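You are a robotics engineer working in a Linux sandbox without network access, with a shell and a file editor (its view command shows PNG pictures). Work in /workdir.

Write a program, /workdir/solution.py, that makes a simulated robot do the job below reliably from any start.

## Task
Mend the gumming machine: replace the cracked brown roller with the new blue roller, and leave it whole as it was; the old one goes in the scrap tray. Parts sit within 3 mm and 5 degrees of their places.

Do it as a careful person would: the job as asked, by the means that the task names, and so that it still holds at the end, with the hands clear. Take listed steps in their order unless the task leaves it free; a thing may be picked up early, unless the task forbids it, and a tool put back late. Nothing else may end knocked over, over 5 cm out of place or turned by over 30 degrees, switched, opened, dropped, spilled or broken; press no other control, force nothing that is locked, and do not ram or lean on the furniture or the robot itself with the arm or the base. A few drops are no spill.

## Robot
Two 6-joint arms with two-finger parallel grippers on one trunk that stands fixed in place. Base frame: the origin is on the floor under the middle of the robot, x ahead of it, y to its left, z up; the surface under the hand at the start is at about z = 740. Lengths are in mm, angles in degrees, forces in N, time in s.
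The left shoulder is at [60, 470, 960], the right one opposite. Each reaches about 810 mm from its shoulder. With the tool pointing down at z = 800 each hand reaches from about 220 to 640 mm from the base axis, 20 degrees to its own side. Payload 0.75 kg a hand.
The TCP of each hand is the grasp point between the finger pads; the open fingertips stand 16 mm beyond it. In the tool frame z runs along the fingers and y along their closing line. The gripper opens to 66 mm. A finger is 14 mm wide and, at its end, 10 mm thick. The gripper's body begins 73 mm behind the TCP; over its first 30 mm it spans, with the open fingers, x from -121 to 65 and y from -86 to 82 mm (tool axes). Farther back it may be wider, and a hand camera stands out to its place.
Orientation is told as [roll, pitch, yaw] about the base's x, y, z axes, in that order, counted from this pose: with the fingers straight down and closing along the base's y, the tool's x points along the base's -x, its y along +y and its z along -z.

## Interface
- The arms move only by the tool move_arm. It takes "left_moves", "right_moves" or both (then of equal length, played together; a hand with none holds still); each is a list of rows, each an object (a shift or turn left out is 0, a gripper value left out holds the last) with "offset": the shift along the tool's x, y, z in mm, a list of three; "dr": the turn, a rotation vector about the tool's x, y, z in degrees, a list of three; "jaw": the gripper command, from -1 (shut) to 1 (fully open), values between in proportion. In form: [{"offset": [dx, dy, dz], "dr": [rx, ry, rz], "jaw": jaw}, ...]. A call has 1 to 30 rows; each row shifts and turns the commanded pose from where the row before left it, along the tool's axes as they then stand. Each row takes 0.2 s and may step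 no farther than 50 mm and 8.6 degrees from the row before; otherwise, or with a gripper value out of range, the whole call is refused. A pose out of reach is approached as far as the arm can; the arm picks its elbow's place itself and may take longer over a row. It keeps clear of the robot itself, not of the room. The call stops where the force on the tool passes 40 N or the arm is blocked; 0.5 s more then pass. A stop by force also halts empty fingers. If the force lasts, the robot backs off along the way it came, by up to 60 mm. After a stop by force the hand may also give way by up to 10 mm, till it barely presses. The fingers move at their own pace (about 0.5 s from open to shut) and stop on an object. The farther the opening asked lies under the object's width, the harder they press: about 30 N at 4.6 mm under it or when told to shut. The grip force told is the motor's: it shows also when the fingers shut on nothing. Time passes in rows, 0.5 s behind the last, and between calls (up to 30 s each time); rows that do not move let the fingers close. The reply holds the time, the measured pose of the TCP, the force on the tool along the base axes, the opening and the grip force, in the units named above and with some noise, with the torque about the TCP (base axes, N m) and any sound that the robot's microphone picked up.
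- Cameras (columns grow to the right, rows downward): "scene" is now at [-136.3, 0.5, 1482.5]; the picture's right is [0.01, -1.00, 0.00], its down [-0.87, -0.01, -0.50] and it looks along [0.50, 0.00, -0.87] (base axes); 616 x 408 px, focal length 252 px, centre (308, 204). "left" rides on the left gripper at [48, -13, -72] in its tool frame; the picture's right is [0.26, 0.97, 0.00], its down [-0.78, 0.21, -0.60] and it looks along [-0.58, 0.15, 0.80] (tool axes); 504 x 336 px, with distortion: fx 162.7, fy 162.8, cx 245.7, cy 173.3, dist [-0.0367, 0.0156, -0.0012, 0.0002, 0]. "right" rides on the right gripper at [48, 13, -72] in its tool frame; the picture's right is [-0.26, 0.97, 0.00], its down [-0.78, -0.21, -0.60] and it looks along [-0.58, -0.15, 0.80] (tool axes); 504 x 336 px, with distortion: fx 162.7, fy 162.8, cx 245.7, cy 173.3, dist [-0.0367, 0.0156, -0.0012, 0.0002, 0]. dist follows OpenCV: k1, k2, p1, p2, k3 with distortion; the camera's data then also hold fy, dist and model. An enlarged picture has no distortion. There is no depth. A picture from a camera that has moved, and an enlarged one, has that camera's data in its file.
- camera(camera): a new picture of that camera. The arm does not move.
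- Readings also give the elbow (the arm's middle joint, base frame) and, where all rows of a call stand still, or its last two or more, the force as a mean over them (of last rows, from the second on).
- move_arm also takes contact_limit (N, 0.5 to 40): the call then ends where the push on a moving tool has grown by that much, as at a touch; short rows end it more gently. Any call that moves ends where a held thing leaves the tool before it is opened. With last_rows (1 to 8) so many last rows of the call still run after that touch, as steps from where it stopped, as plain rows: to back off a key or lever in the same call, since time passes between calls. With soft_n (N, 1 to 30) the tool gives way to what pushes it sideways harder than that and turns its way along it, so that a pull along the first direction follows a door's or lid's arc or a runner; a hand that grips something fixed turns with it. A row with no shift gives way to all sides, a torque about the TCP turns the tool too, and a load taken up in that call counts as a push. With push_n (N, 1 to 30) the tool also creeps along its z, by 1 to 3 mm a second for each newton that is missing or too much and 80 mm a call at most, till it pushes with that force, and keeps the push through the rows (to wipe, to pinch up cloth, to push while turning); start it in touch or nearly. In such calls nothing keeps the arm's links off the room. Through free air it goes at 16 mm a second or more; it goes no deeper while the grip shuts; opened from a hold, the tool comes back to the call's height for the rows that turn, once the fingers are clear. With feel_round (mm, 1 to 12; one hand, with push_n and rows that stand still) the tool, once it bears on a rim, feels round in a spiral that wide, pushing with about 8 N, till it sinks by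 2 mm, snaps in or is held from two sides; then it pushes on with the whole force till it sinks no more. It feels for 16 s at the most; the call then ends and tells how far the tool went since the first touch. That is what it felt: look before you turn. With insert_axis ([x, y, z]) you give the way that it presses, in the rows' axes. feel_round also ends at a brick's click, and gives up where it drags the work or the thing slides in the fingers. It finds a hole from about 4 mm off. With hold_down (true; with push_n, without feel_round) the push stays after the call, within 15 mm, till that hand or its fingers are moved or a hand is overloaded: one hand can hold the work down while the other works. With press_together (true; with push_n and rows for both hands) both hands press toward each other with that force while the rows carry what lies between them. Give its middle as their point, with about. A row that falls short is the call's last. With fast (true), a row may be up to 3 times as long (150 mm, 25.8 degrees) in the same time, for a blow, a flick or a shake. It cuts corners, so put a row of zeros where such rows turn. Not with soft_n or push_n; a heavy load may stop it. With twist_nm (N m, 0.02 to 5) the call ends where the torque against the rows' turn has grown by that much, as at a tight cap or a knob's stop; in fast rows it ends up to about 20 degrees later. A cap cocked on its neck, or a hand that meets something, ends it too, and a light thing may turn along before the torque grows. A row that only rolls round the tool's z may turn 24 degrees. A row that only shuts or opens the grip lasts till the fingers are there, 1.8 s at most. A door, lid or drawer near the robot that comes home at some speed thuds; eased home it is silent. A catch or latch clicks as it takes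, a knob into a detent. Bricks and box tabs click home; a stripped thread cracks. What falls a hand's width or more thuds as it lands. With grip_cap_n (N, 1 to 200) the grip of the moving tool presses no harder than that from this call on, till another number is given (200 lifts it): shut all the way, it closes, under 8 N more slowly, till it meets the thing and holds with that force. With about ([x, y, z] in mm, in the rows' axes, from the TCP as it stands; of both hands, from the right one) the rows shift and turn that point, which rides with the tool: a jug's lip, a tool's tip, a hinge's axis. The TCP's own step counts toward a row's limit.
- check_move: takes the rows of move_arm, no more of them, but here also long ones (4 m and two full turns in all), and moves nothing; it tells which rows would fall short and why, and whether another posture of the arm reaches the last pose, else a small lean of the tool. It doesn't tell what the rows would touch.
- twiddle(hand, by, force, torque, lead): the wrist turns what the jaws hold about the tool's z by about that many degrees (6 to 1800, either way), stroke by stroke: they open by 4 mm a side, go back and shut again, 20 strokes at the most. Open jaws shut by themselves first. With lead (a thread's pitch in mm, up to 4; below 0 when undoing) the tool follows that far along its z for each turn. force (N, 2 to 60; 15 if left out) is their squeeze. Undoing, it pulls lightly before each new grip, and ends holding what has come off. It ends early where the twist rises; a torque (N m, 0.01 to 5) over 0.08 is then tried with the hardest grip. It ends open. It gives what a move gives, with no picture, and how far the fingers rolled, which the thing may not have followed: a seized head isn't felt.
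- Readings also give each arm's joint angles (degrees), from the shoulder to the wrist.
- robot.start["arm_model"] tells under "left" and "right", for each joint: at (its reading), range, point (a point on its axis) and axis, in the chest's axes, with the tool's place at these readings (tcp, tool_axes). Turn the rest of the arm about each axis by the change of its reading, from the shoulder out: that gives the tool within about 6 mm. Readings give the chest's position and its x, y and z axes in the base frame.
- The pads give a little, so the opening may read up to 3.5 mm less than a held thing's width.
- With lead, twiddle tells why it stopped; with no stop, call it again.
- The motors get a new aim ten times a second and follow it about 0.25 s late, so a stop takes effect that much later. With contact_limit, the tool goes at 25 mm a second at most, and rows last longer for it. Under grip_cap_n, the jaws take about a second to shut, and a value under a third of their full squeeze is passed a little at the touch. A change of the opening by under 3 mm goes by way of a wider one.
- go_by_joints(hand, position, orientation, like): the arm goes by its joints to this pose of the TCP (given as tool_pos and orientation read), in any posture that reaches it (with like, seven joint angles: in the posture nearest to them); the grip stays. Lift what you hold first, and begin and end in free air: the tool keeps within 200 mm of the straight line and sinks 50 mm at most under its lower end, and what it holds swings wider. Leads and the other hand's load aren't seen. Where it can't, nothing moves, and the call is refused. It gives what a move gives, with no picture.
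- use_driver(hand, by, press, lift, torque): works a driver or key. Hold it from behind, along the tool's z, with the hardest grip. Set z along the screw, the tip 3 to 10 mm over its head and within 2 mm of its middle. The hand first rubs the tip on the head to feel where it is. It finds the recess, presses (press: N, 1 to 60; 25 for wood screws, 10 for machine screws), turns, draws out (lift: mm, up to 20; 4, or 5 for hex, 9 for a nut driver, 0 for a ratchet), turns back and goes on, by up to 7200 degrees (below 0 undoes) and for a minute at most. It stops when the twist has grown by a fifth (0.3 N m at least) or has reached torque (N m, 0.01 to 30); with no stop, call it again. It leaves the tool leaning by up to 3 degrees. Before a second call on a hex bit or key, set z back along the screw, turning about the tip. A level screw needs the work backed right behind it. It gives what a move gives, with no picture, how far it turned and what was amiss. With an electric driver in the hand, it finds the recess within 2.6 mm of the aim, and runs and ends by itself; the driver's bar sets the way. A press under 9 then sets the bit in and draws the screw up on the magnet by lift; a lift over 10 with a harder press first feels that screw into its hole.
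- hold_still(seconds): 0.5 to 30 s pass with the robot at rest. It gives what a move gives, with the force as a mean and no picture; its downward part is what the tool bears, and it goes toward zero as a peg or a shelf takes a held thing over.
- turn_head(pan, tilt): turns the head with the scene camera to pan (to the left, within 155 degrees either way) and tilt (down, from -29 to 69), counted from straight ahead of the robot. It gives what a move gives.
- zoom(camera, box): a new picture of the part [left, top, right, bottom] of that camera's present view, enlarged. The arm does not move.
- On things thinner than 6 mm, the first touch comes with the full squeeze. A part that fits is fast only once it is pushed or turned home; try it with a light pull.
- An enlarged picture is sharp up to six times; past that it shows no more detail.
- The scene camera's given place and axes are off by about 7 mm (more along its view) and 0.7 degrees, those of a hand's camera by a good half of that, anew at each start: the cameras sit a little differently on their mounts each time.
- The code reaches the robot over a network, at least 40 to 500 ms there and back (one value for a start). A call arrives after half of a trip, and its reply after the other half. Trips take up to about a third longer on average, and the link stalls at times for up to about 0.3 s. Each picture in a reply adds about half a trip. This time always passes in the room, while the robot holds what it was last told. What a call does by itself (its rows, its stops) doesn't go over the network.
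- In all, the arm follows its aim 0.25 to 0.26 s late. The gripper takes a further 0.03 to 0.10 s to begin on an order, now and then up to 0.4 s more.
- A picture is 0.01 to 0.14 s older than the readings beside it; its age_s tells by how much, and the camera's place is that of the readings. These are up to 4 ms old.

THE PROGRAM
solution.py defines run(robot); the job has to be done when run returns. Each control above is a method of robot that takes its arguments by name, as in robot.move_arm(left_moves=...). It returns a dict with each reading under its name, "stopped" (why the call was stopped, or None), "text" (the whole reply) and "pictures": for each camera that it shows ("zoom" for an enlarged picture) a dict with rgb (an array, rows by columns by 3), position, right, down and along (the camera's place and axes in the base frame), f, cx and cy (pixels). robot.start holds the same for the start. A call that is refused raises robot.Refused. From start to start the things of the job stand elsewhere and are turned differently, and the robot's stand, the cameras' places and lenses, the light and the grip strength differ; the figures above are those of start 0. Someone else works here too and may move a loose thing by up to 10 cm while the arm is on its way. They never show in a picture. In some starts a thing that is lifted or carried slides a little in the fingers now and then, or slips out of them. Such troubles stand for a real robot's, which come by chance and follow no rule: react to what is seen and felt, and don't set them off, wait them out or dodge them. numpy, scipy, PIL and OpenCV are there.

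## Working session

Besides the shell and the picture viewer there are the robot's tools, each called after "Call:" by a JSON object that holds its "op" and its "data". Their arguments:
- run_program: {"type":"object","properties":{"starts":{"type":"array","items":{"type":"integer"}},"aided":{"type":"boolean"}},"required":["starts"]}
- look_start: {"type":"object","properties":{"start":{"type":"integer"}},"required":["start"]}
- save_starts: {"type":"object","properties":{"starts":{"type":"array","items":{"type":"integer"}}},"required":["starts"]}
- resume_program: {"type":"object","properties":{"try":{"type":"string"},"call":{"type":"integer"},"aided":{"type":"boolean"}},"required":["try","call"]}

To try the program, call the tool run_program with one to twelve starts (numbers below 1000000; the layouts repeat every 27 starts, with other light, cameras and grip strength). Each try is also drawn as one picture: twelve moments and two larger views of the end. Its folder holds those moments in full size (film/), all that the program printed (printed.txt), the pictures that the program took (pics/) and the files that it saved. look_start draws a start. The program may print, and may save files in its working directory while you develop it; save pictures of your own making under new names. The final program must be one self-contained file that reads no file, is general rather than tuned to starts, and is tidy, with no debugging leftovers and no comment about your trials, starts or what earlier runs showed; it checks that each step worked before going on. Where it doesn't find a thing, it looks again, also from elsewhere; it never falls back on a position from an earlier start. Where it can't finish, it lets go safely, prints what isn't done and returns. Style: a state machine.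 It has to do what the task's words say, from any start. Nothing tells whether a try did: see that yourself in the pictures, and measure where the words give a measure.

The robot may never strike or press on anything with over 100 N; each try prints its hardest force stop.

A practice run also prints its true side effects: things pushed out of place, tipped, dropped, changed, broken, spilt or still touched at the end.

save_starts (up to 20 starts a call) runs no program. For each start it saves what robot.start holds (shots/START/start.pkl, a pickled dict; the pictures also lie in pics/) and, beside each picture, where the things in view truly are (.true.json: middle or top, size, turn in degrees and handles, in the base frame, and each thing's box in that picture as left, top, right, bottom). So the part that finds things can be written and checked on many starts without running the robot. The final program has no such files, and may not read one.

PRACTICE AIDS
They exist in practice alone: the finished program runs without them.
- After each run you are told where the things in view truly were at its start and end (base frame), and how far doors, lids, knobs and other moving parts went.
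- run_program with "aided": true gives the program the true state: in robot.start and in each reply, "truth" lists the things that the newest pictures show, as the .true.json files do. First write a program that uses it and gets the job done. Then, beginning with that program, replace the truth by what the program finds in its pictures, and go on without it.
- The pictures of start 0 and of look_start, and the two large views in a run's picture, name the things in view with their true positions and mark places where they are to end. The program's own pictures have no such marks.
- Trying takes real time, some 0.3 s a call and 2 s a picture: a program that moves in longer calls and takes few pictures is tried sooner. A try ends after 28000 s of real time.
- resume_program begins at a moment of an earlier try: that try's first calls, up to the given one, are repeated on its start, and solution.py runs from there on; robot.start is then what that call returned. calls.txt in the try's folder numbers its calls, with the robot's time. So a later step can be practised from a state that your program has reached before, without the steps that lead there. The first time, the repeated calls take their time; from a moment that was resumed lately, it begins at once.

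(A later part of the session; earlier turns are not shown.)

```bash
cd /workdir/dev; awk '$1>=140 && $1<=232' ../runs/038_start21/log.txt | grep -v "nudge\|creep\| pose " | cut -c1-210
```

```text
140   fit [53] pipe sc 0.68 pip0.68/151 x [ -1.4  -4.7  -0.1   2.9 -12.1  -2.7] err[10.4 -1.5 -5.1  0.9] tilt 12/90 0.3s
140   fit [54] pipe sc 0.71 pip0.72/150 x [-1.1  2.4  0.2  0.4 24.5 -3.5] err[ 3.5 -0.2 -4.8 -0.2] tilt 20/90 0.3s
140   fit [55] pipe sc 0.71 pip0.72/124 x [-1.4 -4.7 -0.1  4.7 27.2 -1. ] err[10.5 -1.5 -5.1  1.2] tilt 72/90 0.3s
140   fit [56] pipe sc 0.83 pip0.85/155 x [-0.5  1.6 -1.9  0.1 -0.2 -3.3] err[ 0.2 -0.5 -1.9 -0. ] tilt 89/90 0.3s
140   fit [57] pipe sc 0.24 pip0.25/80 x [  3.6  -4.7   3.3  -2.3 -20.2  -1.9] err[-38.3  -4.3  55.8  11.5] tilt 39/90 0.3s
140   fit [58] pipe sc 0.24 pip0.25/82 x [-5.4  7.  -4.4 -4.3 22.1 -3.5] err[-51.7 -14.1  56.8  11.2] tilt 37/90 0.2s
140   fit [59] pipe sc 0.49 pip0.51/52 x [-1.3  1.8 -1.2  3.6 22.4  1.7] err[-45.9  -9.7  56.2  15.6] tilt 72/90 0.2s
140   fit [60] pipe sc 0.39 pip0.41/49 x [  1.2   5.9  -3.6   6.4 -20.6  -0.3] err[-54.8  -8.1  61.7  15.5] tilt 74/90 0.2s
140   fit [61] pipe sc 0.53 pip0.53/146 x [-1.6 -0.4 -0.7 -6.6  4.3 -4.4] err[-43.8  -9.8  55.2   4.6] tilt 15/90 0.3s
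140   fit [62] pipe sc 0.45 pip0.46/145 x [ -3.1 -13.8   2.5  -7.2  15.3  -5.5] err[-30.1 -11.9  53.3   4.2] tilt 31/90 0.3s
140   fit [63] pipe sc 0.61 pip0.62/117 x [ -2.6 -11.1   1.5  -1.2  25.1  -2.9] err[-33.1 -11.3  53.4   6.2] tilt 72/90 0.3s
140   fit [64] pipe sc 0.57 pip0.58/128 x [  0.6   3.   -2.4  -3.7 -17.2  -3. ] err[-51.5  -8.2  59.8   5.2] tilt 74/90 0.3s
140   fit [65] pipe sc 0.52 pip0.52/154 x [ -1.1   3.5  -1.6   7.4 -18.1  -2. ] err[-47.5  -8.9  54.4   2.4] tilt 19/90 0.3s
140   fit [66] pipe sc 0.48 pip0.49/157 x [-1.4  0.6 -1.1  5.8 23.7 -0.4] err[-44.6  -9.6  54.9   1.7] tilt 21/90 0.3s
140   fit [67] pipe sc 0.53 pip0.54/152 x [-0.1 -2.  -1.2 12.1 18.1  2.1] err[-41.8  -8.6  54.8   3.4] tilt 63/90 0.3s
140   fit [68] pipe sc 0.59 pip0.60/144 x [-1.3  2.8 -1.3  5.4 -8.3 -2. ] err[-50.8  -9.9  59.7   1.7] tilt 81/90 0.3s
140   fit [69] pipe sc 0.47 pip0.48/159 x [ 0.6 14.  -2.1 16.  -1.5 -0.1] err[-55.7  -4.8  49.   -2.2] tilt 5/90 0.3s
140   fit [70] pipe sc 0.38 pip0.38/158 x [ 0.9 13.3 -1.3 15.  14.8  2.5] err[-55.3  -4.6  50.   -1.8] tilt 30/90 0.3s
140   fit [71] pipe sc 0.39 pip0.39/137 x [-0.3 -3.5 -0.8 14.  27.3  3.6] err[-40.4  -9.4  56.5  -2.1] tilt 72/90 0.3s
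140   fit [72] pipe sc 0.57 pip0.58/145 x [-1.1  2.4 -1.8 26.5 -8.8  1.9] err[-49.7  -9.7  58.4   1.6] tilt 81/90 0.3s
140   fit [73] pipe sc 0.45 pip0.46/137 x [ -2.1 -11.8  -0.9   0.2 -13.7  -4. ] err[-35.1 -13.5  62.4 -12.6] tilt 39/90 0.3s
140   fit [74] pipe sc 0.51 pip0.52/138 x [ -1.7 -11.9  -3.1  -9.2  19.3  -9.9] err[-33.6 -13.5  60.8 -19.8] tilt 55/90 0.3s
140   fit [75] pipe sc 0.52 pip0.53/135 x [ -1.7 -12.8  -3.1  -7.9  15.2  -8.4] err[-32.9 -13.7  61.3 -18.1] tilt 65/90 0.3s
140   fit [76] pipe sc 0.41 pip0.41/132 x [ -2.2 -17.4  -2.    3.5  -8.   -3.2] err[-34.4 -15.9  70.  -11.3] tilt 81/90 0.3s
140   fit [77] pipe sc 0.68 pip0.68/151 x [ -1.4  -4.7  -0.1   2.9 -12.1  -2.7] err[10.4 -1.5 -5.1  0.9] tilt 12/90 0.3s
140   fit [78] pipe sc 0.71 pip0.72/150 x [-1.1  2.4  0.2  0.4 24.5 -3.5] err[ 3.5 -0.2 -4.8 -0.2] tilt 20/90 0.3s
140   fit [79] pipe sc 0.71 pip0.72/124 x [-1.4 -4.7 -0.1  4.8 27.3 -1. ] err[10.5 -1.5 -5.1  1.2] tilt 72/90 0.3s
140   fit [80] pipe sc 0.84 pip0.85/155 x [-0.5  1.6 -1.9  0.1 -0.2 -3.3] err[ 0.2 -0.5 -1.9 -0. ] tilt 89/90 0.3s
140   fit [81] pipe sc 0.24 pip0.25/82 x [  5.9   5.2  -1.8  -6.4 -20.6  -2.7] err[-49.3  -2.7  57.7   9.9] tilt 35/90 0.2s
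140   fit [82] pipe sc 0.26 pip0.26/81 x [-7.4 -2.8  0.4  0.3 22.1 -0.5] err[-40.9 -15.5  54.7  13.7] tilt 42/90 0.2s
140   fit [83] pipe sc 0.48 pip0.50/49 x [-0.4  6.9 -3.3  5.3 22.3  2.8] err[-51.3  -9.   57.5  16.7] tilt 72/90 0.2s
140   fit [84] pipe sc 0.42 pip0.43/52 x [  0.5   1.5  -2.    4.4 -20.6  -0.6] err[-50.3  -8.6  60.4  14.5] tilt 74/90 0.2s
140   fit [85] pipe sc 0.52 pip0.53/160 x [ -1.    0.7  -0.8 -14.9   4.6  -7.1] err[-44.8  -9.2  55.5   2.4] tilt 8/90 0.3s
140   fit [86] pipe sc 0.43 pip0.43/154 x [ -2.4  -3.9   1.3 -11.    2.   -5.8] err[-39.8 -10.8  55.8   3.2] tilt 42/90 0.3s
140   fit [87] pipe sc 0.63 pip0.64/109 x [-2.2 -8.1  0.4  0.3 25.3 -1.9] err[-36.2 -10.7  53.5   6.8] tilt 72/90 0.3s
140   fit [88] pipe sc 0.51 pip0.52/139 x [  0.2  15.   -4.3  -5.4 -10.3  -3.4] err[-63.5  -8.1  62.4   4.8] tilt 81/90 0.3s
140   fit [89] pipe sc 0.50 pip0.51/156 x [ -1.4   0.9  -1.2   5.  -19.7  -2.5] err[-44.9  -9.5  54.8   1.6] tilt 20/90 0.3s
140   fit [90] pipe sc 0.49 pip0.50/157 x [-1.4  1.3 -0.9  5.5 23.6 -0.6] err[-45.3  -9.5  55.1   1.6] tilt 21/90 0.3s
140   fit [91] pipe sc 0.52 pip0.53/134 x [-0.6 -6.5 -0.6 10.  29.2  2.2] err[-37.4  -9.7  55.4   2.9] tilt 74/90 0.3s
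140   fit [92] pipe sc 0.59 pip0.60/145 x [-1.3  2.8 -1.3  5.4 -8.3 -2. ] err[-50.9  -9.9  59.7   1.7] tilt 81/90 0.3s
140   fit [93] pipe sc 0.42 pip0.42/144 x [ -2.5 -19.1  -0.8   6.3 -14.3  -2.4] err[-26.7 -14.8  62.1  -3.9] tilt 20/90 0.3s
140   fit [94] pipe sc 0.36 pip0.37/163 x [ 1.  14.2 -1.3 15.8  3.7  1.2] err[-56.   -4.3  49.7  -1.6] tilt 41/90 0.3s
140   fit [95] pipe sc 0.39 pip0.39/155 x [-0.2 -2.2 -1.  15.3 18.8  3.2] err[-41.5  -9.   55.9  -1.7] tilt 64/90 0.3s
140   fit [96] pipe sc 0.44 pip0.44/143 x [-0.3 12.  -2.1 18.3 -9.6 -0.1] err[-58.1  -6.9  54.7  -0.9] tilt 80/90 0.3s
140   fit [97] pipe sc 0.51 pip0.51/134 x [ -1.6 -11.4  -2.9 -11.7 -18.1  -6. ] err[-34.  -13.2  60.6 -19.2] tilt 52/90 0.3s
140   fit [98] pipe sc 0.50 pip0.51/136 x [ -1.7 -12.3  -3.   -8.2  19.7  -9.4] err[-33.3 -13.6  61.  -19.1] tilt 54/90 0.3s
140   fit [99] pipe sc 0.47 pip0.48/136 x [ -2.1 -13.4  -2.3  -1.8  15.1  -5.6] err[-33.  -14.1  62.3 -14.7] tilt 64/90 0.3s
140   fit [100] pipe sc 0.51 pip0.51/136 x [ -1.9 -12.7  -2.8  -8.7  -2.2  -7.2] err[-37.3 -14.6  66.5 -18.2] tilt 83/90 0.3s
140   fit [101] pipe sc 0.73 pip0.74/150 x [ -0.   -0.3   0.    0.1 -18.8   0. ] err[ 3.  -0.1 -5.  -0. ] tilt 18/90 0.3s
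140   fit [102] pipe sc 0.71 pip0.72/150 x [-0.  -0.2  0.   0.1 24.7  0. ] err[ 3.  -0.1 -5.  -0. ] tilt 20/90 0.3s
140   fit [103] pipe sc 0.85 pip0.86/161 x [-0.1 -0.1  0.  -0.2 40.8 -0.1] err[ 2.8 -0.1 -5.  -0.1] tilt 85/90 0.3s
140   fit [104] pipe sc 0.82 pip0.83/156 x [ 0.1 -0.1 -0.2  0.2 -0.1  0.1] err[-1.2 -0.7 -0.2  0. ] tilt 89/90 0.3s
140   fit [105] pipe sc 0.73 pip0.74/150 x [ -0.   -0.3   0.    0.1 -18.8   0. ] err[ 3.  -0.1 -5.  -0. ] tilt 18/90 0.3s
140   fit [106] pipe sc 0.71 pip0.72/150 x [-0.  -0.2  0.   0.1 24.7  0. ] err[ 3.  -0.1 -5.  -0. ] tilt 20/90 0.3s
140   fit [107] pipe sc 0.83 pip0.84/162 x [-0.1 -0.1  0.  -0.2 40.2 -0.1] err[ 2.8 -0.1 -5.  -0.1] tilt 85/90 0.3s
140   fit [108] pipe sc 0.82 pip0.83/156 x [ 0.1 -0.1 -0.2  0.2 -0.1  0.1] err[-1.2 -0.7 -0.2  0. ] tilt 89/90 0.3s
140   fit [109] left cap sc 0.59 lef0.69/11 x [ 0.  0. -0.] err[-0.  -0.7  0.  -0.1] 0.2s
140   fit [110] right cap sc 0.70 rig0.80/13 x [-0.2 -0.  -0. ] err[-1.  -0.8  0.   0.4] 0.2s
140 CHOOSE 
140  move pipe left cost 24.8 take [  9.2 172.8  20.4 -10.8   3.1 -26.9] put [-145.1  -21.8   27.6  -90.    23.7   -8.1] 10.1s
140 VERIFY ('pipe', 'left')
142 REACH ('pipe', 'left')
144   fit [111] machine sc 0.68 bro0.47/7 res0.87/92 ste0.57/33 mac0.63/181 bra0.11/12 x [ 0.2 -0.3 -0.2  0.1 -0.2 -0.1]  0.6s
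148   fit [112] pipe sc 0.65 pip0.86/80 mac0.49/90 bro0.51/17 res0.80/54 ste0.46/27 bra0.35/19 x [-0.2 -0.2 -0.2 -0.  -0.1 -0.1 -2.2 -1.8  1.1 -0.1  0.1] err[ 4.1 -2.6 -3.9  0. ] tilt 90/90 0.7s
150   fit [113] pipe sc 0.63 pip0.75/85 mac0.48/53 bro0.52/24 res0.72/47 ste0.52/18 bra0.48/16 x [-0.3 -0.2 -0.2  0.  -0.  -0.2 -0.2 -0.7  0.6 -0.   0. ] err[ 4.7 -3.  -3.3  0.1] tilt 90/90 0.6s
151   not slid pipe [0. 0. 0.] err[ 4.7 -3.  -3.3  0.1] tilt 90/90
152   fit [114] tray sc 0.78 tra0.80/71 x [-0.5 -0.1 -0.1] err[ 0.3 -1.4  0.3] 0.1s
152   fit [115] rest sc 0.71 res0.72/109 x [-0.  -0.1 -0.1] err[  0.3  -0.4 -10.    0.2] 0.2s
152   fit [116] blue roller sc 0.65 blu0.74/14 bra0.65/7 x [0. 0. 0.] err[-0.2 -0.7  0.5  0.4] 0.1s
152   fit [117] left cap sc 0.58 lef0.68/11 x [ 0. -0.  0.] err[-0.  -0.7  0.  -0.1] 0.1s
152   fit [118] right cap sc 0.71 rig0.81/13 x [-0. -0. -0.] err[-1.1 -0.8  0.   0.4] 0.1s
152 GRASP ('pipe', 'left')
160 LIFT ('pipe', 'left')
165 CARRY ('pipe', 'left')
166 HEARD thud, thud
166 RECOVER ('pipe', 'left')
170 SURVEY 
173   fit [119] tray sc 0.69 tra0.70/192 x [ -9.5 -12.8  -0.8] err[ 0.4 -1.9  0.4] 0.3s
173   fit [120] rest sc 0.74 res0.76/128 x [-0.  0. -0.] err[  0.3  -0.3 -10.    0.3] 0.3s
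173   fit [121] blue roller sc 0.63 blu0.72/14 bra0.65/7 x [-0. -0. -0.] err[-0.2 -0.7  0.5  0.3] 0.3s
174   fit [122] pipe sc 0.34 pip0.39/15 x [ 3.4 -0.6  1.5 -0.8  3.3  0.9] err[260.7  19.1 690.5  23.7] tilt 3/90 0.2s
174   fit [123] pipe sc 0.14 pip0.15/56 x [ 3.  22.8  1.6  0.1 -0.5 -0.2] err[260.4  42.4 690.6  22.6] tilt 45/90 0.3s
174   fit [124] pipe sc 0.16 pip0.18/18 x [ 2.   3.4  0.8 -1.2  0.2  1.5] err[259.3  23.  689.8  24.2] tilt 45/90 0.2s
174   fit [125] pipe sc 0.56 pip0.58/46 x [ 5.2 -0.   1.5  0.4  1.  -0.8] err[258.7  20.  695.5  22. ] tilt 91/90 0.2s
174   fit [126] pipe sc 0.40 pip0.40/138 x [  0.1 -12.    2.5  -1.6   0.4  -0.8] err[216.1  13.6 746.2  47.7] tilt 28/90 0.3s
174   fit [127] pipe sc 0.42 pip0.43/132 x [  0.  -11.7   2.6  -2.6  -9.7  -1.4] err[215.9  13.8 746.4  46.8] tilt 58/90 0.3s
174   fit [128] pipe sc 0.51 pip0.52/116 x [  0.8 -10.2   1.8  -0.4   0.3   0.4] err[215.9  15.6 746.5  49. ] tilt 52/90 0.3s
174   fit [129] pipe sc 0.40 pip0.41/143 x [ -0.3 -13.1   2.8  -3.   -6.1  -1.9] err[212.5  12.8 750.9  46.3] tilt 85/90 0.3s
174   fit [130] pipe sc 0.39 pip0.39/145 x [  1.  -18.7   1.7   2.2  -4.7   2.3] err[216.2   6.4 746.1  38.9] tilt 20/90 0.3s
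174   fit [131] pipe sc 0.42 pip0.43/127 x [  0.8 -18.8   2.    4.   -5.8   3.6] err[216.    6.3 746.3  40.4] tilt 55/90 0.3s
174   fit [132] pipe sc 0.51 pip0.52/119 x [  1.4 -16.6   1.2   6.4   4.8   6.4] err[216.1   8.6 746.2  43. ] tilt 51/90 0.3s
174   fit [133] pipe sc 0.40 pip0.41/145 x [  0.9 -19.1   1.7   4.6  -2.1   4.3] err[212.4   6.4 751.   41.1] tilt 86/90 0.3s
174   fit [134] pipe sc 0.39 pip0.40/160 x [ 3.2 -4.6 -1.2  7.9 -0.3  6.4] err[214.1  19.5 748.8  29.2] tilt 7/90 0.3s
174   fit [135] pipe sc 0.37 pip0.37/143 x [ 2.3 -6.  -0.   2.1 -0.6  1.9] err[213.2  18.1 750.   24.6] tilt 45/90 0.3s
174   fit [136] pipe sc 0.35 pip0.35/123 x [ 1.6 15.   0.6  0.   7.   0.3] err[212.7  39.1 750.6  23.1] tilt 52/90 0.3s
174   fit [137] pipe sc 0.40 pip0.41/164 x [ 2.8 -6.7 -0.9  8.6 -3.2  6.6] err[210.   17.7 754.1  29.6] tilt 86/90 0.3s
174   fit [138] pipe sc 0.38 pip0.39/140 x [ 1.7 14.5  0.7 -5.5 -5.2 -4.4] err[216.1  37.3 746.3   4.2] tilt 23/90 0.3s
174   fit [139] pipe sc 0.35 pip0.36/137 x [ 1.6 11.2  0.8 -3.5 -4.5 -2.9] err[215.2  34.3 747.5   5.9] tilt 53/90 0.3s
174   fit [140] pipe sc 0.47 pip0.48/118 x [  2.9   2.   -0.7 -16.6   5.1 -15.4] err[214.2  25.1 748.7  -8.2] tilt 52/90 0.3s
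174   fit [141] pipe sc 0.34 pip0.35/139 x [ 1.8  8.9  0.5 -6.1  6.8 -5.9] err[211.   32.4 752.8   3.1] tilt 94/90 0.3s
174   fit [142] pipe sc 0.43 pip0.44/125 x [ 0.3 10.5  2.2  3.6  3.8  3.4] err[215.8  33.1 746.7   0.5] tilt 26/90 0.3s
174   fit [143] pipe sc 0.41 pip0.42/120 x [  0.6  12.5   2.   -0.6 -10.3  -1. ] err[216.7  34.5 745.5  -4.2] tilt 60/90 0.3s
174   fit [144] pipe sc 0.48 pip0.49/117 x [ 1.9  3.4  0.6 -3.8  0.8 -4.4] err[214.1  26.2 748.9  -8.3] tilt 52/90 0.3s
174   fit [145] pipe sc 0.42 pip0.43/131 x [-0.3 14.7  2.8  2.1 -6.5  1.4] err[213.1  37.3 750.1  -1.4] tilt 84/90 0.3s
174   fit [146] pipe sc 0.42 pip0.43/143 x [ 3.4 -3.  -1.   4.1  3.2  3.7] err[229.6  19.7 729.   26.3] tilt 5/90 0.3s
174   fit [147] pipe sc 0.42 pip0.43/121 x [ 3.  -3.  -0.5  3.5 -1.3  2.9] err[229.2  19.6 729.5  25.7] tilt 46/90 0.3s
174   fit [148] pipe sc 0.39 pip0.40/112 x [ 2.3 -5.4  0.4  0.5  2.3  0.6] err[228.5  17.2 730.4  23.4] tilt 47/90 0.3s
174   fit [149] pipe sc 0.35 pip0.36/157 x [ 2.1 -4.3  0.6  0.1 -2.5  0.3] err[224.4  18.6 735.6  23.1] tilt 87/90 0.3s
174   fit [150] pipe sc 0.45 pip0.47/53 x [ 1.1 -2.4 -0.2  1.5 -0.7 -0.5] err[258.4  17.3 688.8  22.3] tilt 1/90 0.2s
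174   fit [151] pipe sc 0.28 pip0.31/23 x [ 2.5  0.6  1.2  1.   0.5 -2.1] err[259.8  20.2 690.2  20.6] tilt 44/90 0.2s
174   fit [152] pipe sc 0.53 pip0.57/25 x [  5.2 -10.8   1.4   1.6   3.9   0.5] err[262.5   8.8 690.4  23.2] tilt 48/90 0.2s
174   fit [153] pipe sc 0.61 pip0.64/44 x [ 5.6 -0.2  1.9 -0.2 -0.5 -0.1] err[259.2  19.8 695.9  22.6] tilt 89/90 0.3s
174   fit [154] pipe sc 0.40 pip0.40/143 x [ 0.7 -8.9  1.9 -0.7 -7.7  0.2] err[215.4  16.6 747.2  48.8] tilt 30/90 0.3s
174   fit [155] pipe sc 0.42 pip0.43/132 x [  0.  -11.7   2.6  -2.6  -9.9  -1.4] err[216.   13.8 746.4  46.8] tilt 58/90 0.3s
174   fit [156] pipe sc 0.51 pip0.52/119 x [  0.6 -10.    2.   -0.4   0.2   0.4] err[215.7  15.6 746.8  49.1] tilt 51/90 0.3s
174   fit [157] pipe sc 0.37 pip0.38/147 x [  0.6  -8.9   1.8   1.2 -17.3   1.5] err[211.5  17.  752.2  50.6] tilt 74/90 0.3s
174   fit [158] pipe sc 0.42 pip0.43/140 x [  1.3 -16.8   1.3   3.7   8.5   4.2] err[216.1   8.4 746.3  40.6] tilt 22/90 0.3s
174   fit [159] pipe sc 0.45 pip0.46/128 x [  1.2 -17.2   1.5   5.4  -5.4   4.7] err[216.    7.9 746.4  41.7] tilt 55/90 0.3s
174   fit [160] pipe sc 0.49 pip0.50/117 x [  1.8 -13.    0.7   9.5   5.3   9.3] err[215.7  12.2 746.8  46.3] tilt 52/90 0.3s
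174   fit [161] pipe sc 0.40 pip0.41/144 x [  0.9 -19.1   1.7   4.6  -2.1   4.3] err[212.4   6.4 751.   41. ] tilt 86/90 0.3s
174   fit [162] pipe sc 0.37 pip0.38/162 x [ 2.7 -5.6 -0.6  4.6  1.2  3.9] err[213.6  18.5 749.4  26.6] tilt 4/90 0.3s
174   fit [163] pipe sc 0.37 pip0.38/144 x [ 2.5 -5.9 -0.3  3.2 -0.6  2.7] err[213.4  18.2 749.7  25.5] tilt 45/90 0.3s
174   fit [164] pipe sc 0.39 pip0.40/117 x [ 3.  13.9 -1.   4.2  7.1  4. ] err[214.   38.  749.   26.5] tilt 52/90 0.3s
174   fit [165] pipe sc 0.34 pip0.34/159 x [ 2.2 -6.3 -0.1  3.3 -1.1  2.7] err[209.3  18.2 754.9  25.5] tilt 88/90 0.3s
174   fit [166] pipe sc 0.38 pip0.38/144 x [ 2.1  7.8  0.2 -5.3 -5.1 -4.2] err[214.9  30.8 747.9   4.4] tilt 23/90 0.3s
174   fit [167] pipe sc 0.41 pip0.42/118 x [  2.2  11.9   0.1 -10.9  -5.5  -8.4] err[215.9  34.6 746.6  -0.9] tilt 58/90 0.3s
174   fit [168] pipe sc 0.44 pip0.45/115 x [  2.8   3.8  -0.6 -15.2   5.3 -14.2] err[214.5  26.8 748.3  -6.6] tilt 52/90 0.3s
174   fit [169] pipe sc 0.37 pip0.38/133 x [ 1.8 10.5  0.5 -7.   3.2 -6.3] err[211.4  33.9 752.3   2.4] tilt 90/90 0.3s
174   fit [170] pipe sc 0.43 pip0.44/124 x [ 0.1 11.1  2.4  1.5  4.3  1.1] err[215.8  33.7 746.6  -1.9] tilt 28/90 0.3s
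174   fit [171] pipe sc 0.40 pip0.41/126 x [  1.7   4.2   0.8  -4.9 -10.1  -4.6] err[214.3  27.  748.6  -9.1] tilt 64/90 0.3s
174   fit [172] pipe sc 0.48 pip0.49/118 x [ 1.9  3.7  0.6 -3.9  0.9 -4.5] err[214.2  26.4 748.7  -8.4] tilt 52/90 0.3s
174   fit [173] pipe sc 0.38 pip0.39/125 x [-0.  16.3  2.5  0.7 12.5  0.4] err[213.9  38.2 749.1  -2.7] tilt 101/90 0.3s
174   fit [174] pipe sc 0.43 pip0.43/142 x [ 3.4 -3.  -1.   4.1  3.   3.6] err[229.6  19.7 729.   26.3] tilt 5/90 0.3s
< truncated lines 134-138 >
...0 0.3s
174   fit [180] pipe sc 0.51 pip0.52/127 x [ 0.2 -1.5 -0.5  0.1 -3.1 -1. ] err[193.8  30.4 774.9 -10.3] tilt 52/90 0.3s
174   fit [181] pipe sc 0.39 pip0.39/153 x [-0.5  0.6  0.1  0.3  6.9 -0.8] err[190.4  32.9 779.2 -10.1] tilt 95/90 0.3s
174   fit [182] pipe sc 0.44 pip0.45/151 x [-0.2 -0.8 -0.2  0.4 -8.1 -0.7] err[193.8  31.3 774.8  -9.8] tilt 35/90 0.3s
174   fit [183] pipe sc 0.45 pip0.46/146 x [ -0.4  -0.1   0.    0.5 -14.4  -0.6] err[194.   32.  774.6  -9.8] tilt 65/90 0.3s
174   fit [184] pipe sc 0.51 pip0.52/135 x [ 0.1 -1.4 -0.5  0.2 -3.1 -0.9] err[193.8  30.6 774.9 -10.2] tilt 52/90 0.3s
174   fit [185] pipe sc 0.38 pip0.38/154 x [-0.5  0.6  0.1  0.3  7.1 -0.9] err[190.4  33.  779.2 -10.1] tilt 95/90 0.3s
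174   fit [186] left cap sc 0.59 lef0.69/11 x [-0. -0. -0.] err[-0.  -0.8  0.  -0.1] 0.2s
174   fit [187] right cap sc 0.71 rig0.81/13 x [-0.1 -0.  -0. ] err[-1.1 -0.8  0.   0.4] 0.2s
174 CHOOSE 
174  move pipe right cost 19.0 take [-72.2   6.7 111.3  46.9 -14.6   4.9] put [-129.4 -133.7   26.7   80.    -8.4   32.3] 1.0s
174 VERIFY ('pipe', 'right')
176 REACH ('pipe', 'right')
180   fit [188] pipe sc 0.64 pip0.28/48 mac0.70/214 bro0.69/34 res0.74/47 ste0.64/77 bra0.12/6 x [-0.   0.5 -0.   0.  -0.   0.1  5.  -0.   0.2 -0.6  0.2  0.2] err[198.   27.9 775.1  -9.9] tilt 52/90 1.0s
180   fit [189] pipe sc 0.64 pip0.33/65 mac0.71/204 bro0.68/37 res0.75/47 ste0.64/77 bra0.12/6 x [ 0.   0.3 -0.   0.  -0.   0.1  7.9  1.3  1.7 -3.  -4.   4.8] err[201.5  27.9 775.5  -4.3] tilt 53/90 1.0s
180   fit [190] pipe sc 0.63 pip0.22/47 mac0.70/216 bro0.69/34 res0.74/47 ste0.64/77 bra0.12/6 x [ 0.   0.5 -0.   0.  -0.   0.1  4.4 -0.1  0.1 -0.4 -0.9 -0.3] err[197.4  28.1 775.  -10.6] tilt 51/90 1.0s
180   fit [191] pipe sc 0.65 pip0.49/83 mac0.69/183 bro0.69/34 res0.78/47 ste0.64/78 bra0.10/6 x [  0.    0.2  -0.    0.   -0.    0.1  20.6   4.6   6.1  -4.1 -29.3  13.9] err[215.   25.4 777.3   6.3] tilt 46/90
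180 CHOOSE 
180  move pipe right cost 9.1 take [-51.1  -7.  123.   58.5 -17.4   2.8] put [-140.1  -42.4   19.9   90.     0.1   37. ] 0.8s
180 VERIFY ('pipe', 'right')
182 REACH ('pipe', 'right')
184   fit [192] pipe sc 0.71 pip0.53/86 mac0.74/223 bro0.75/12 res0.84/45 ste0.80/77 bra0.28/7 x [ 0.4  0.5 -0.1  0.1 -0.   0.1 12.   1.2  2.1 -2.1 -2.2  6.1] err[227.1  24.2 778.   14.5] tilt 49/90 1.1s
184 CHOOSE 
184  move pipe right cost 10.4 take [-38.2 -19.3 134.6  63.7 -17.3   5.9] put [-120.2 -103.4   19.4   90.     0.2   44. ] 0.8s
184 VERIFY ('pipe', 'right')
186 REACH ('pipe', 'right')
190   fit [193] pipe sc 0.66 pip0.36/72 mac0.67/186 bro0.86/23 res0.80/43 ste0.76/90 bra0.43/9 x [ 0.2  0.2  0.2 -0.   0.4 -0.1  1.3  0.5 -1.2 -0.5  6.6  1. ] err[228.4  23.6 776.8  16. ] tilt 52/90 1.0s
190   fit [194] pipe sc 0.69 pip0.54/66 mac0.70/196 res0.82/42 ste0.74/86 bra0.43/9 x [ 0.1  0.1  0.1  0.   0.2 -0.   7.3 -7.4 -5.7  4.1 -4.9  1.9] err[233.   14.  779.   17.2] tilt 44/90 1.0s
190 CHOOSE 
190  move pipe right cost 9.4 take [-30.7 -20.2 124.4  69.9 -15.1   8.2] put [-135.2    2.    19.4  100.    -6.8   43.2] 2.3s
190 VERIFY ('pipe', 'right')
192 REACH ('pipe', 'right')
194   fit [195] pipe sc 0.75 pip0.59/51 mac0.76/163 res0.81/47 ste0.84/77 bra0.38/4 x [-0.1 -0.4  0.1  0.1 -0.1 -0.   1.6 -1.1 -1.5  0.8 -0.2  1.2] err[234.4  12.  778.5  18.7] tilt 44/90 1.0s
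197   fit [196] pipe sc 0.74 pip0.55/45 mac0.75/149 res0.76/32 ste0.86/76 bra0.38/5 x [ 0.1 -0.  -0.   0.2 -0.1  0.  -0.7 -1.  -1.7 -0.9 -1.9 -0.5] err[233.6  10.2 777.8  18. ] tilt 43/90 0.9s
199   fit [197] pipe sc 0.73 pip0.54/43 mac0.75/151 res0.73/35 ste0.85/78 bra0.34/6 x [-0.  -0.2 -0.  -0.   0.  -0.1 -0.1 -1.6 -2.4  1.7 -0.7 -0.2] err[233.2   7.5 777.   17.8] tilt 41/90 0.9s
199 CHOOSE 
199  move pipe right cost 8.8 take [-30.5 -26.2 121.8  72.6 -15.6   2.3] put [-140.1  -27.4   19.9   90.     0.1   37. ] 2.4s
199 VERIFY ('pipe', 'right')
201 REACH ('pipe', 'right')
203   fit [198] pipe sc 0.74 pip0.59/58 mac0.76/181 res0.79/53 ste0.83/82 bra0.30/6 x [0.2 0.1 0.1 0.1 0.1 0.1 2.5 0.5 1.3 1.  0.7 1.5] err[235.8   8.5 777.7  19.8] tilt 41/90 0.9s
205   fit [199] pipe sc 0.71 pip0.64/49 mac0.68/163 res0.76/47 ste0.80/79 bra0.39/5 x [ 0.3 -0.2  0.1  0.   0.1  0.2  0.1 -0.2 -0.5 -0.8 -3.7  0.3] err[235.9   8.  777.4  20.1] tilt 41/90 0.9s
207   fit [200] pipe sc 0.74 pip0.60/46 mac0.71/169 res0.82/52 ste0.86/78 bra0.40/5 x [-0.1 -0.1 -0.1 -0.  -0.2  0.1 -1.1  0.4 -0.1 -0.1 -2.6 -0.9] err[234.8   8.4 777.1  18.9] tilt 40/90 0.9s
207 CHOOSE 
207  move pipe right cost 8.3 take [-29.5 -25.1 122.1  76.9 -11.9   1.1] put [-140.1  -27.4   19.9   90.     0.1   37. ] 2.5s
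207 VERIFY ('pipe', 'right')
209 REACH ('pipe', 'right')
211   fit [201] pipe sc 0.76 pip0.61/52 mac0.77/170 res0.82/64 ste0.84/80 bra0.37/4 x [ 0.   0.  -0.2  0.   0.   0.   0.4 -0.3 -0.4  0.2  1.2  0.2] err[235.1   7.9 777.   19.2] tilt 40/90 1.0s
213   fit [202] pipe sc 0.73 pip0.67/49 mac0.69/173 res0.80/54 ste0.85/80 bra0.37/5 x [ 0.1 -0.4 -0.1 -0.  -0.1 -0.  -1.4 -0.2 -0.2  0.4 -3.3 -0.7] err[233.7   7.7 776.9  18.3] tilt 38/90 0.9s
215   fit [203] pipe sc 0.71 pip0.60/47 mac0.65/166 res0.79/60 ste0.86/79 bra0.44/4 x [ 0.  -0.1 -0.  -0.  -0.   0.  -1.9  1.3  0.8 -1.  -0.4 -1.5] err[232.    9.4 776.8  16.4] tilt 39/90 0.9s
216   not slid pipe [0. 0. 0.] err[232.    9.4 776.8  16.4] tilt 39/90
217   fit [204] tray sc 0.76 tra0.79/70 x [-0.4 -0.  -0.1] err[ 0.4 -1.5  0.3] 0.1s
217   fit [205] rest sc 0.75 res0.76/128 x [ 0. -0.  0.] err[  0.3  -0.3 -10.    0.3] 0.2s
217   fit [206] blue roller sc 0.63 blu0.72/14 bra0.65/7 x [-0. -0.  0.] err[-0.2 -0.7  0.5  0.3] 0.1s
217   fit [207] left cap sc 0.59 lef0.69/11 x [-0. -0. -0.] err[-0.  -0.8  0.  -0.1] 0.1s
217   fit [208] right cap sc 0.70 rig0.81/13 x [-0.  0. -0.] err[-1.1 -0.8  0.   0.4] 0.1s
217 GRASP ('pipe', 'right')
222 SETBACK the pipe isn't between the fingers
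222 RECOVER ('pipe', 'right')
226 SURVEY 
229   fit [209] tray sc 0.69 tra0.70/192 x [ -9.5 -12.7  -0.8] err[ 0.5 -1.8  0.4] 0.3s
229   fit [210] rest sc 0.74 res0.76/128 x [-0.  0. -0.] err[  0.2  -0.3 -10.    0.3] 0.4s
229   fit [211] blue roller sc 0.63 blu0.71/14 bra0.65/7 x [-0.  0.  0.] err[-0.2 -0.7  0.5  0.3] 0.3s
229   fit [212] pipe sc 0.43 pip0.44/56 x [-0.3  0.1 -0.2] err[231.7   9.5 776.7  16.2] tilt 39/90 0.3s
229   fit [213] pipe sc 0.42 pip0.43/56 x [-0.3  0.1 -0.2] err[231.7   9.6 776.7  16.2] tilt 39/90 0.3s
230   fit [214] pipe sc 0.25 pip0.25/159 x [-3.  -4.7  2.6] err[228.6   6.1 779.7  19.7] tilt 39/90 0.3s
230   fit [215] pipe sc 0.27 pip0.27/161 x [-3.3 -5.1  2.1] err[228.3   5.8 779.9  19.1] tilt 39/90 0.3s
230   fit [216] pipe sc 0.32 pip0.32/156 x [-6.6 12.9  0.4] err[226.6  20.3 768.8  16.9] tilt 39/90 0.3s
230   fit [217] pipe sc 0.28 pip0.29/152 x [-3.4 12.7 -1.5] err[229.8  19.7 768.9  14.6] tilt 39/90 0.3s
231   fit [218] pipe sc 0.38 pip0.43/16 x [ 2.2 -2.3  0.2 -0.8  1.5  2.7] err[259.5  17.3 689.2  25.5] tilt 1/90 0.2s
231   fit [219] pipe sc 0.31 pip0.33/33 x [ 1.8 -0.4  0.5  1.4  0.5 -1.2] err[259.1  19.2 689.5  21.6] tilt 44/90 0.3s
231   fit [220] pipe sc 0.42 pip0.44/41 x [ 2.7  1.1  0.9 -1.6  0.8  1.7] err[260.1  20.7 689.9  24.5] tilt 45/90 0.2s
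231   fit [221] pipe sc 0.61 pip0.63/57 x [ 5.8 -3.2  1.7  0.3 -1.3  0.2] err[259.3  16.8 695.7  23. ] tilt 88/90 0.3s
231   fit [222] pipe sc 0.47 pip0.48/120 x [ 1.1 -6.8  1.6  1.7 42.2  4.7] err[214.8  18.5 748.   53. ] tilt 49/90 0.3s
231   fit [223] pipe sc 0.42 pip0.43/133 x [  0.1 -11.5   2.5  -2.5  -9.5  -1.3] err[215.9  14.  746.4  46.9] tilt 58/90 0.3s
231   fit [224] pipe sc 0.51 pip0.52/116 x [  0.7 -10.2   1.9  -0.4   0.3   0.4] err[215.9  15.6 746.6  49.1] tilt 52/90 0.3s
231   fit [225] pipe sc 0.40 pip0.40/146 x [  0.  -12.2   2.5  -2.3  -5.9  -1.3] err[212.3  13.8 751.1  47. ] tilt 85/90 0.3s
231   fit [226] pipe sc 0.39 pip0.40/142 x [  1.  -18.7   1.8   2.2  -4.5   2.3] err[216.2   6.4 746.1  38.9] tilt 20/90 0.3s
231   fit [227] pipe sc 0.45 pip0.46/130 x [  1.3 -16.6   1.3   4.6  -5.9   4. ] err[216.    8.6 746.4  40.9] tilt 55/90 0.3s
231   fit [228] pipe sc 0.49 pip0.50/112 x [  1.9 -14.2   0.6  10.1   5.    9.8] err[216.   11.2 746.3  46.8] tilt 51/90 0.3s
231   fit [229] pipe sc 0.40 pip0.41/144 x [  0.9 -19.1   1.7   4.6  -2.2   4.2] err[212.4   6.4 751.   41. ] tilt 86/90 0.3s
231   fit [230] pipe sc 0.39 pip0.39/160 x [ 3.1 -4.8 -1.2  7.5 -0.2  6.1] err[214.1  19.3 748.8  28.9] tilt 7/90 0.3s
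231   fit [231] pipe sc 0.38 pip0.38/132 x [ 2.4 -5.9 -0.2  2.7 -0.2  2.3] err[213.4  18.2 749.8  25. ] tilt 45/90 0.3s
231   fit [232] pipe sc 0.39 pip0.40/116 x [ 2.3 -5.9 -0.1  2.7  2.7  2.4] err[213.3  18.2 749.9  25.1] tilt 47/90 0.3s
231   fit [233] pipe sc 0.37 pip0.37/158 x [ 2.8 -5.7 -0.8  5.  -4.8  3.8] err[209.9  18.7 754.2  26.8] tilt 85/90 0.3s
231   fit [234] pipe sc 0.36 pip0.37/144 x [ 1.4 15.6  1.1 -3.5 -5.1 -2.9] err[216.   38.6 746.4   5.9] tilt 21/90 0.3s
231   fit [235] pipe sc 0.41 pip0.42/127 x [ 2.  -0.2  0.3 -0.9 -1.6 -0.9] err[212.9  23.5 750.3   8.2] tilt 49/90 0.3s
231   fit [236] pipe sc 0.46 pip0.47/114 x [  2.9   4.   -0.7 -15.1   5.2 -14. ] err[214.6  26.9 748.2  -6.5] tilt 52/90 0.3s
231   fit [237] pipe sc 0.37 pip0.38/149 x [ 1.5 -1.   0.7  1.   4.6  0.8] err[208.5  23.3 756.   10. ] tilt 94/90 0.3s
231   fit [238] pipe sc 0.41 pip0.42/125 x [ 0.4 10.5  2.1  1.   4.   0.5] err[215.8  33.1 746.6  -2.5] tilt 29/90 0.3s
231   fit [239] pipe sc 0.43 pip0.43/121 x [ 0.7 10.5  1.8  0.6 -9.6  0. ] err[216.   32.8 746.3  -3. ] tilt 59/90 0.3s
231   fit [240] pipe sc 0.47 pip0.48/118 x [ 1.8  3.9  0.7 -4.1  0.7 -4.7] err[214.3  26.6 748.6  -8.7] tilt 52/90 0.3s
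231   fit [241] pipe sc 0.40 pip0.41/130 x [-0.4 15.1  2.9  2.4 -6.5  1.7] err[213.2  37.7 750.   -1. ] tilt 85/90 0.3s
231   fit [242] pipe sc 0.42 pip0.42/143 x [ 3.4 -3.  -1.   4.   3.5  3.6] err[229.5  19.7 729.   26.2] tilt 5/90 0.3s
231   fit [243] pipe sc 0.42 pip0.43/122 x [ 2.9 -3.2 -0.3  2.9 -0.8  2.4] err[229.1  19.4 729.7  25.2] tilt 45/90 0.3s
231   fit [244] pipe sc 0.38 pip0.39/118 x [ 2.6 -3.6  0.1  1.2  2.3  1.2] err[228.7  19.  730.1  23.9] tilt 47/90 0.3s
231   fit [245] pipe sc 0.37 pip0.38/151 x [ 3.  -3.4 -0.6  3.9  1.6  3.3] err[225.4  19.6 734.4  26.1] tilt 91/90 0.3s
231   fit [246] pipe sc 0.59 pip0.65/18 x [ 2.5 -6.9  0.8  0.4  0.   0.3] err[259.8  12.7 689.8  23. ] tilt 0/90 0.2s
231   fit [247] pipe sc 0.38 pip0.40/58 x [ 1.1 -8.5  0.1  0.8 -0.8  0.3] err[258.4  11.2 689.1  23.1] tilt 45/90 0.3s
231   fit [248] pipe sc 0.48 pip0.51/27 x [  5.2 -10.8   1.4   1.4   0.7   0.5] err[262.5   8.9 690.4  23.3] tilt 45/90 0.3s
231   fit [249] pipe sc 0.55 pip0.57/58 x [5.7 1.  1.8 0.2 0.  0.2] err[259.2  21.  695.8  22.9] tilt 90/90 0.3s
231   fit [250] pipe sc 0.40 pip0.41/139 x [  0.5 -10.5   2.2  -1.5  -8.   -0.6] err[215.8  15.1 746.6  47.8] tilt 29/90 0.3s
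231   fit [251] pipe sc 0.42 pip0.43/132 x [  0.2 -11.2   2.4  -2.2  -9.9  -1. ] err[215.9  14.3 746.5  47.2] tilt 58/90 0.3s
231   fit [252] pipe sc 0.51 pip0.51/116 x [  0.6 -10.1   2.   -0.4   0.4   0.4] err[215.8  15.6 746.7  49.1] tilt 52/90 0.3s
231   fit [253] pipe sc 0.38 pip0.38/142 x [ -0.1 -12.2   2.6  -1.6 -11.6  -0.6] err[212.2  13.7 751.2  47.8] tilt 80/90 0.3s
231   fit [254] pipe sc 0.39 pip0.40/140 x [  0.8 -19.    1.9   2.7  -4.2   2.7] err[216.1   6.  746.2  39.3] tilt 20/90 0.3s
231   fit [255] pipe sc 0.45 pip0.46/130 x [  1.2 -17.2   1.5   5.4  -5.4   4.6] err[216.    7.9 746.3  41.7] tilt 55/90 0.3s
231   fit [256] pipe sc 0.53 pip0.53/119 x [  2.2 -11.4   0.3  10.7   5.3  10.5] err[215.6  13.9 746.9  47.6] tilt 52/90 0.3s
231   fit [257] pipe sc 0.39 pip0.39/149 x [  0.8 -20.2   1.9   3.6  -2.1   3.5] err[212.5   5.3 750.9  40.1] tilt 86/90 0.3s
231   fit [258] pipe sc 0.37 pip0.37/161 x [ 2.6 -5.6 -0.4  4.5  1.2  3.8] err[213.5  18.5 749.6  26.6] tilt 4/90 0.3s
231   fit [259] pipe sc 0.37 pip0.38/151 x [ 3.  -3.9 -1.   8.7 -1.2  6.9] err[214.   20.1 749.   29.8] tilt 47/90 0.3s
231   fit [260] pipe sc 0.36 pip0.36/124 x [ 2.1 15.5  0.1  0.9  7.1  1.1] err[213.1  39.5 750.1  23.8] tilt 52/90 0.3s
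231   fit [261] pipe sc 0.41 pip0.41/168 x [ 2.6 -7.3 -0.6  8.8  2.   7.3] err[209.7  17.1 754.4  30. ] tilt 91/90 0.3s
231   fit [262] pipe sc 0.41 pip0.42/137 x [ 2.  13.2  0.4 -7.2 -4.8 -5.7] err[215.9  36.  746.5   2.6] tilt 25/90 0.3s
231   fit [263] pipe sc 0.40 pip0.40/134 x [ 2.6 -8.5 -0.4 -7.8 -4.3 -6.2] err[211.5  15.4 752.1   2. ] tilt 55/90 0.3s
231   fit [264] pipe sc 0.46 pip0.47/114 x [  2.9   4.   -0.7 -15.1   5.2 -14. ] err[214.6  26.9 748.2  -6.5] tilt 52/90 0.3s
231   fit [265] pipe sc 0.41 pip0.42/128 x [  1.9  14.7   0.4 -10.3   4.4  -9.5] err[212.4  37.8 751.   -1.1] tilt 90/90 0.3s
231   fit [266] pipe sc 0.44 pip0.45/124 x [ 0.1 11.2  2.5  1.7  4.1  1.3] err[215.9  33.9 746.6  -1.7] tilt 28/90 0.3s
231   fit [267] pipe sc 0.42 pip0.43/127 x [ 1.6  5.1  0.9 -4.  -9.6 -3.9] err[214.6  27.8 748.2  -8.1] tilt 63/90 0.3s
231   fit [268] pipe sc 0.46 pip0.47/106 x [ 0.7  9.5  1.8  0.3  0.7 -0.1] err[215.7  31.9 746.8  -3.2] tilt 52/90 0.3s
231   fit [269] pipe sc 0.37 pip0.38/126 x [ 0.2 14.6  2.2  0.2  3.2 -0.3] err[213.5  36.7 749.6  -3.4] tilt 92/90 0.3s
231   fit [270] pipe sc 0.41 pip0.41/147 x [ 2.7 -3.1 -0.1  3.9 -0.4  3.3] err[228.9  19.5 729.9  26.1] tilt 3/90 0.3s
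231   fit [271] pipe sc 0.40 pip0.41/122 x [ 3.6 -3.8  1.   0.2 -0.5  2.5] err[229.7  18.8 731.   25.2] tilt 45/90 0.3s
231   fit [272] pipe sc 0.37 pip0.38/122 x [ 2.1 -4.5  0.6 -0.1  1.3  0.1] err[228.3  18.1 730.6  22.9] tilt 46/90 0.3s
231   fit [273] pipe sc 0.39 pip0.39/149 x [ 2.  -3.8  0.6  2.7  0.9  2.4] err[224.4  19.2 735.6  25.1] tilt 90/90 0.4s
231   fit [274] pipe sc 0.41 pip0.41/156 x [-0.5 -1.   0.1  0.1  6.3  0.1] err[199.1  14.4 768.1  48.9] tilt 29/90 0.4s
231   fit [275] pipe sc 0.41 pip0.42/152 x [ -0.5  -0.4   0.   -0.1 -10.7  -0.1] err[198.9  14.9 768.3  48.7] tilt 60/90 0.4s
231   fit [276] pipe sc 0.49 pip0.50/125 x [-0.6 -1.3  0.2  0.1  0.5  0.1] err[199.1  14.1 768.   48.9] tilt 52/90 0.3s
231   fit [277] pipe sc 0.36 pip0.36/156 x [-0.7 -1.4  0.2  0.  10.1 -0.1] err[195.3  14.3 773.   48.7] tilt 98/90 0.3s
231   fit [278] pipe sc 0.42 pip0.42/156 x [-0.5 -1.   0.1  0.2  8.2  0.2] err[199.1  14.4 768.1  48.9] tilt 30/90 0.3s
231   fit [279] pipe sc 0.42 pip0.43/154 x [ -0.5  -0.4   0.1  -0.1 -10.9  -0.1] err[198.9  14.8 768.3  48.6] tilt 60/90 0.3s
231   fit [280] pipe sc 0.50 pip0.50/125 x [-0.6 -1.3  0.2  0.1  0.5  0.1] err[199.1  14.1 768.   48.9] tilt 52/90 0.3s
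231   fit [281] pipe sc 0.36 pip0.37/160 x [-0.6 -0.9  0.1  0.1 10.   0. ] err[195.2  14.9 773.2  48.8] tilt 98/90 0.3s
231   fit [282] left cap sc 0.59 lef0.69/11 x [-0. -0. -0.] err[-0.  -0.8  0.  -0.1] 0.2s
231   fit [283] right cap sc 0.70 rig0.80/13 x [ 0.2  0.  -0. ] err[-0.9 -0.8  0.   0.4] 0.2s
231 CHOOSE 
231  move pipe right cost 18.9 take [-67.7   5.6 102.8 126.9 -31.8  14.4] put [-147.4   -0.    24.8   90.   -16.     0.1] 1.0s
231 VERIFY ('pipe', 'right')
```

```bash
cd /workdir/dev; sed -n 400,412p p7_world.py; sed -n 1,40p a48.py | cut -c1-200
```

```text
                if np.abs(T[2, :3]).max() > 0.95 and abs(T[2, 1]) < 0.02:
                    self.poses[name] = flat(*T[:3, 3], yaw_of(T)) @ pose(R=turn(Y * 90 * (abs(T[2, 0]) > 0.95)))
            if support:
                return True
        return False

    def end_play(self, name, view):
        """Measures, if its ends show, how far along its axis a seated roller lies
        from where the intact machine had its own."""
        seat, shifts = self.seat(name), np.arange(-5, 5.1, 0.25)

        def ends(view, eye, shifts):
            down = unit(np.cross(seat[:3, 3] - eye[:3, 3], seat[:3, 1]))
exec(open('off4.py').read())
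import os
F=last_fits()
def first_survey(run,s):
    for l in open(f'/workdir/runs/{run:03d}_start{s}/log.txt'):
        m=re.match(r'(\d+)   pose ',l)
        if m: return int(m[1])
def replay_find(run,s,n,name):
    "find a part anew in the survey that ended at call n, with the close pictures which that survey took"
    D0,W0=state_at(run,s,first_survey(run,s)); W0.map_bench(D0['wide'])
    D,W=state_at(run,s,n); W.backdrop=W0.backdrop; W.snap=lambda *a:D['wide']; W.overview(); was=W.poses.pop(name,None); M=inv(W.poses['machine'])
    Z_=[x for x in D['log'][:n] if x[0] in('zoom','camera')]; closes=[view_of(W,D['pic'](k)) for k in range(D['k'],len(Z_))]
    def snap(cam,pts,margin=1.25):
        ok=[v for v in closes if v.inside(v.pixels(apply(inv(W.camera('scene')),pts))).mean()>0.85]
        return max(ok or closes[:1],key=lambda v:v.f[0])
    print([(M@g)[:2,3].round().tolist() for g in W.guesses(name,D['wide'],{'roller':22,'pipe':9,'cap':12}[kind_of(name)])])
    W.snap=snap; del F[:]; r=W.find(name,D['wide'])
    best=sorted(F,key=lambda f:-f.count[name]*(f.support[name]-.3))[:4]
    print(run,s,n,name,r,(M@W.poses[name])[:3,3] if r else '', 'tilt %.0f'%np.degrees(np.arccos(W.poses[name][2,2])) if r else '','was',None if was is None else (M@was)[:3,3],' | '.join('%.2f/%d brass
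    return D,W
if __name__=='__main__':
  for a in [(20,42,162,'steel roller'),(20,43,47,'left cap'),(20,28,231,'brown roller'),(20,29,128,'pipe')]: replay_find(*a)
  for s in (31,33,39,36):
    L=open(f'/workdir/runs/020_start{s}/log.txt').read().split('\n'); name=None
    for l in L:
        m=re.match(r'\d+ INJECTED ([a-z ]+) \[',l)
        if m: name=m[1]
        m=name and re.match(r'(\d+)   pose '+name,l)
        if m: replay_find(20,s,int(m[1]),name); name=None
```

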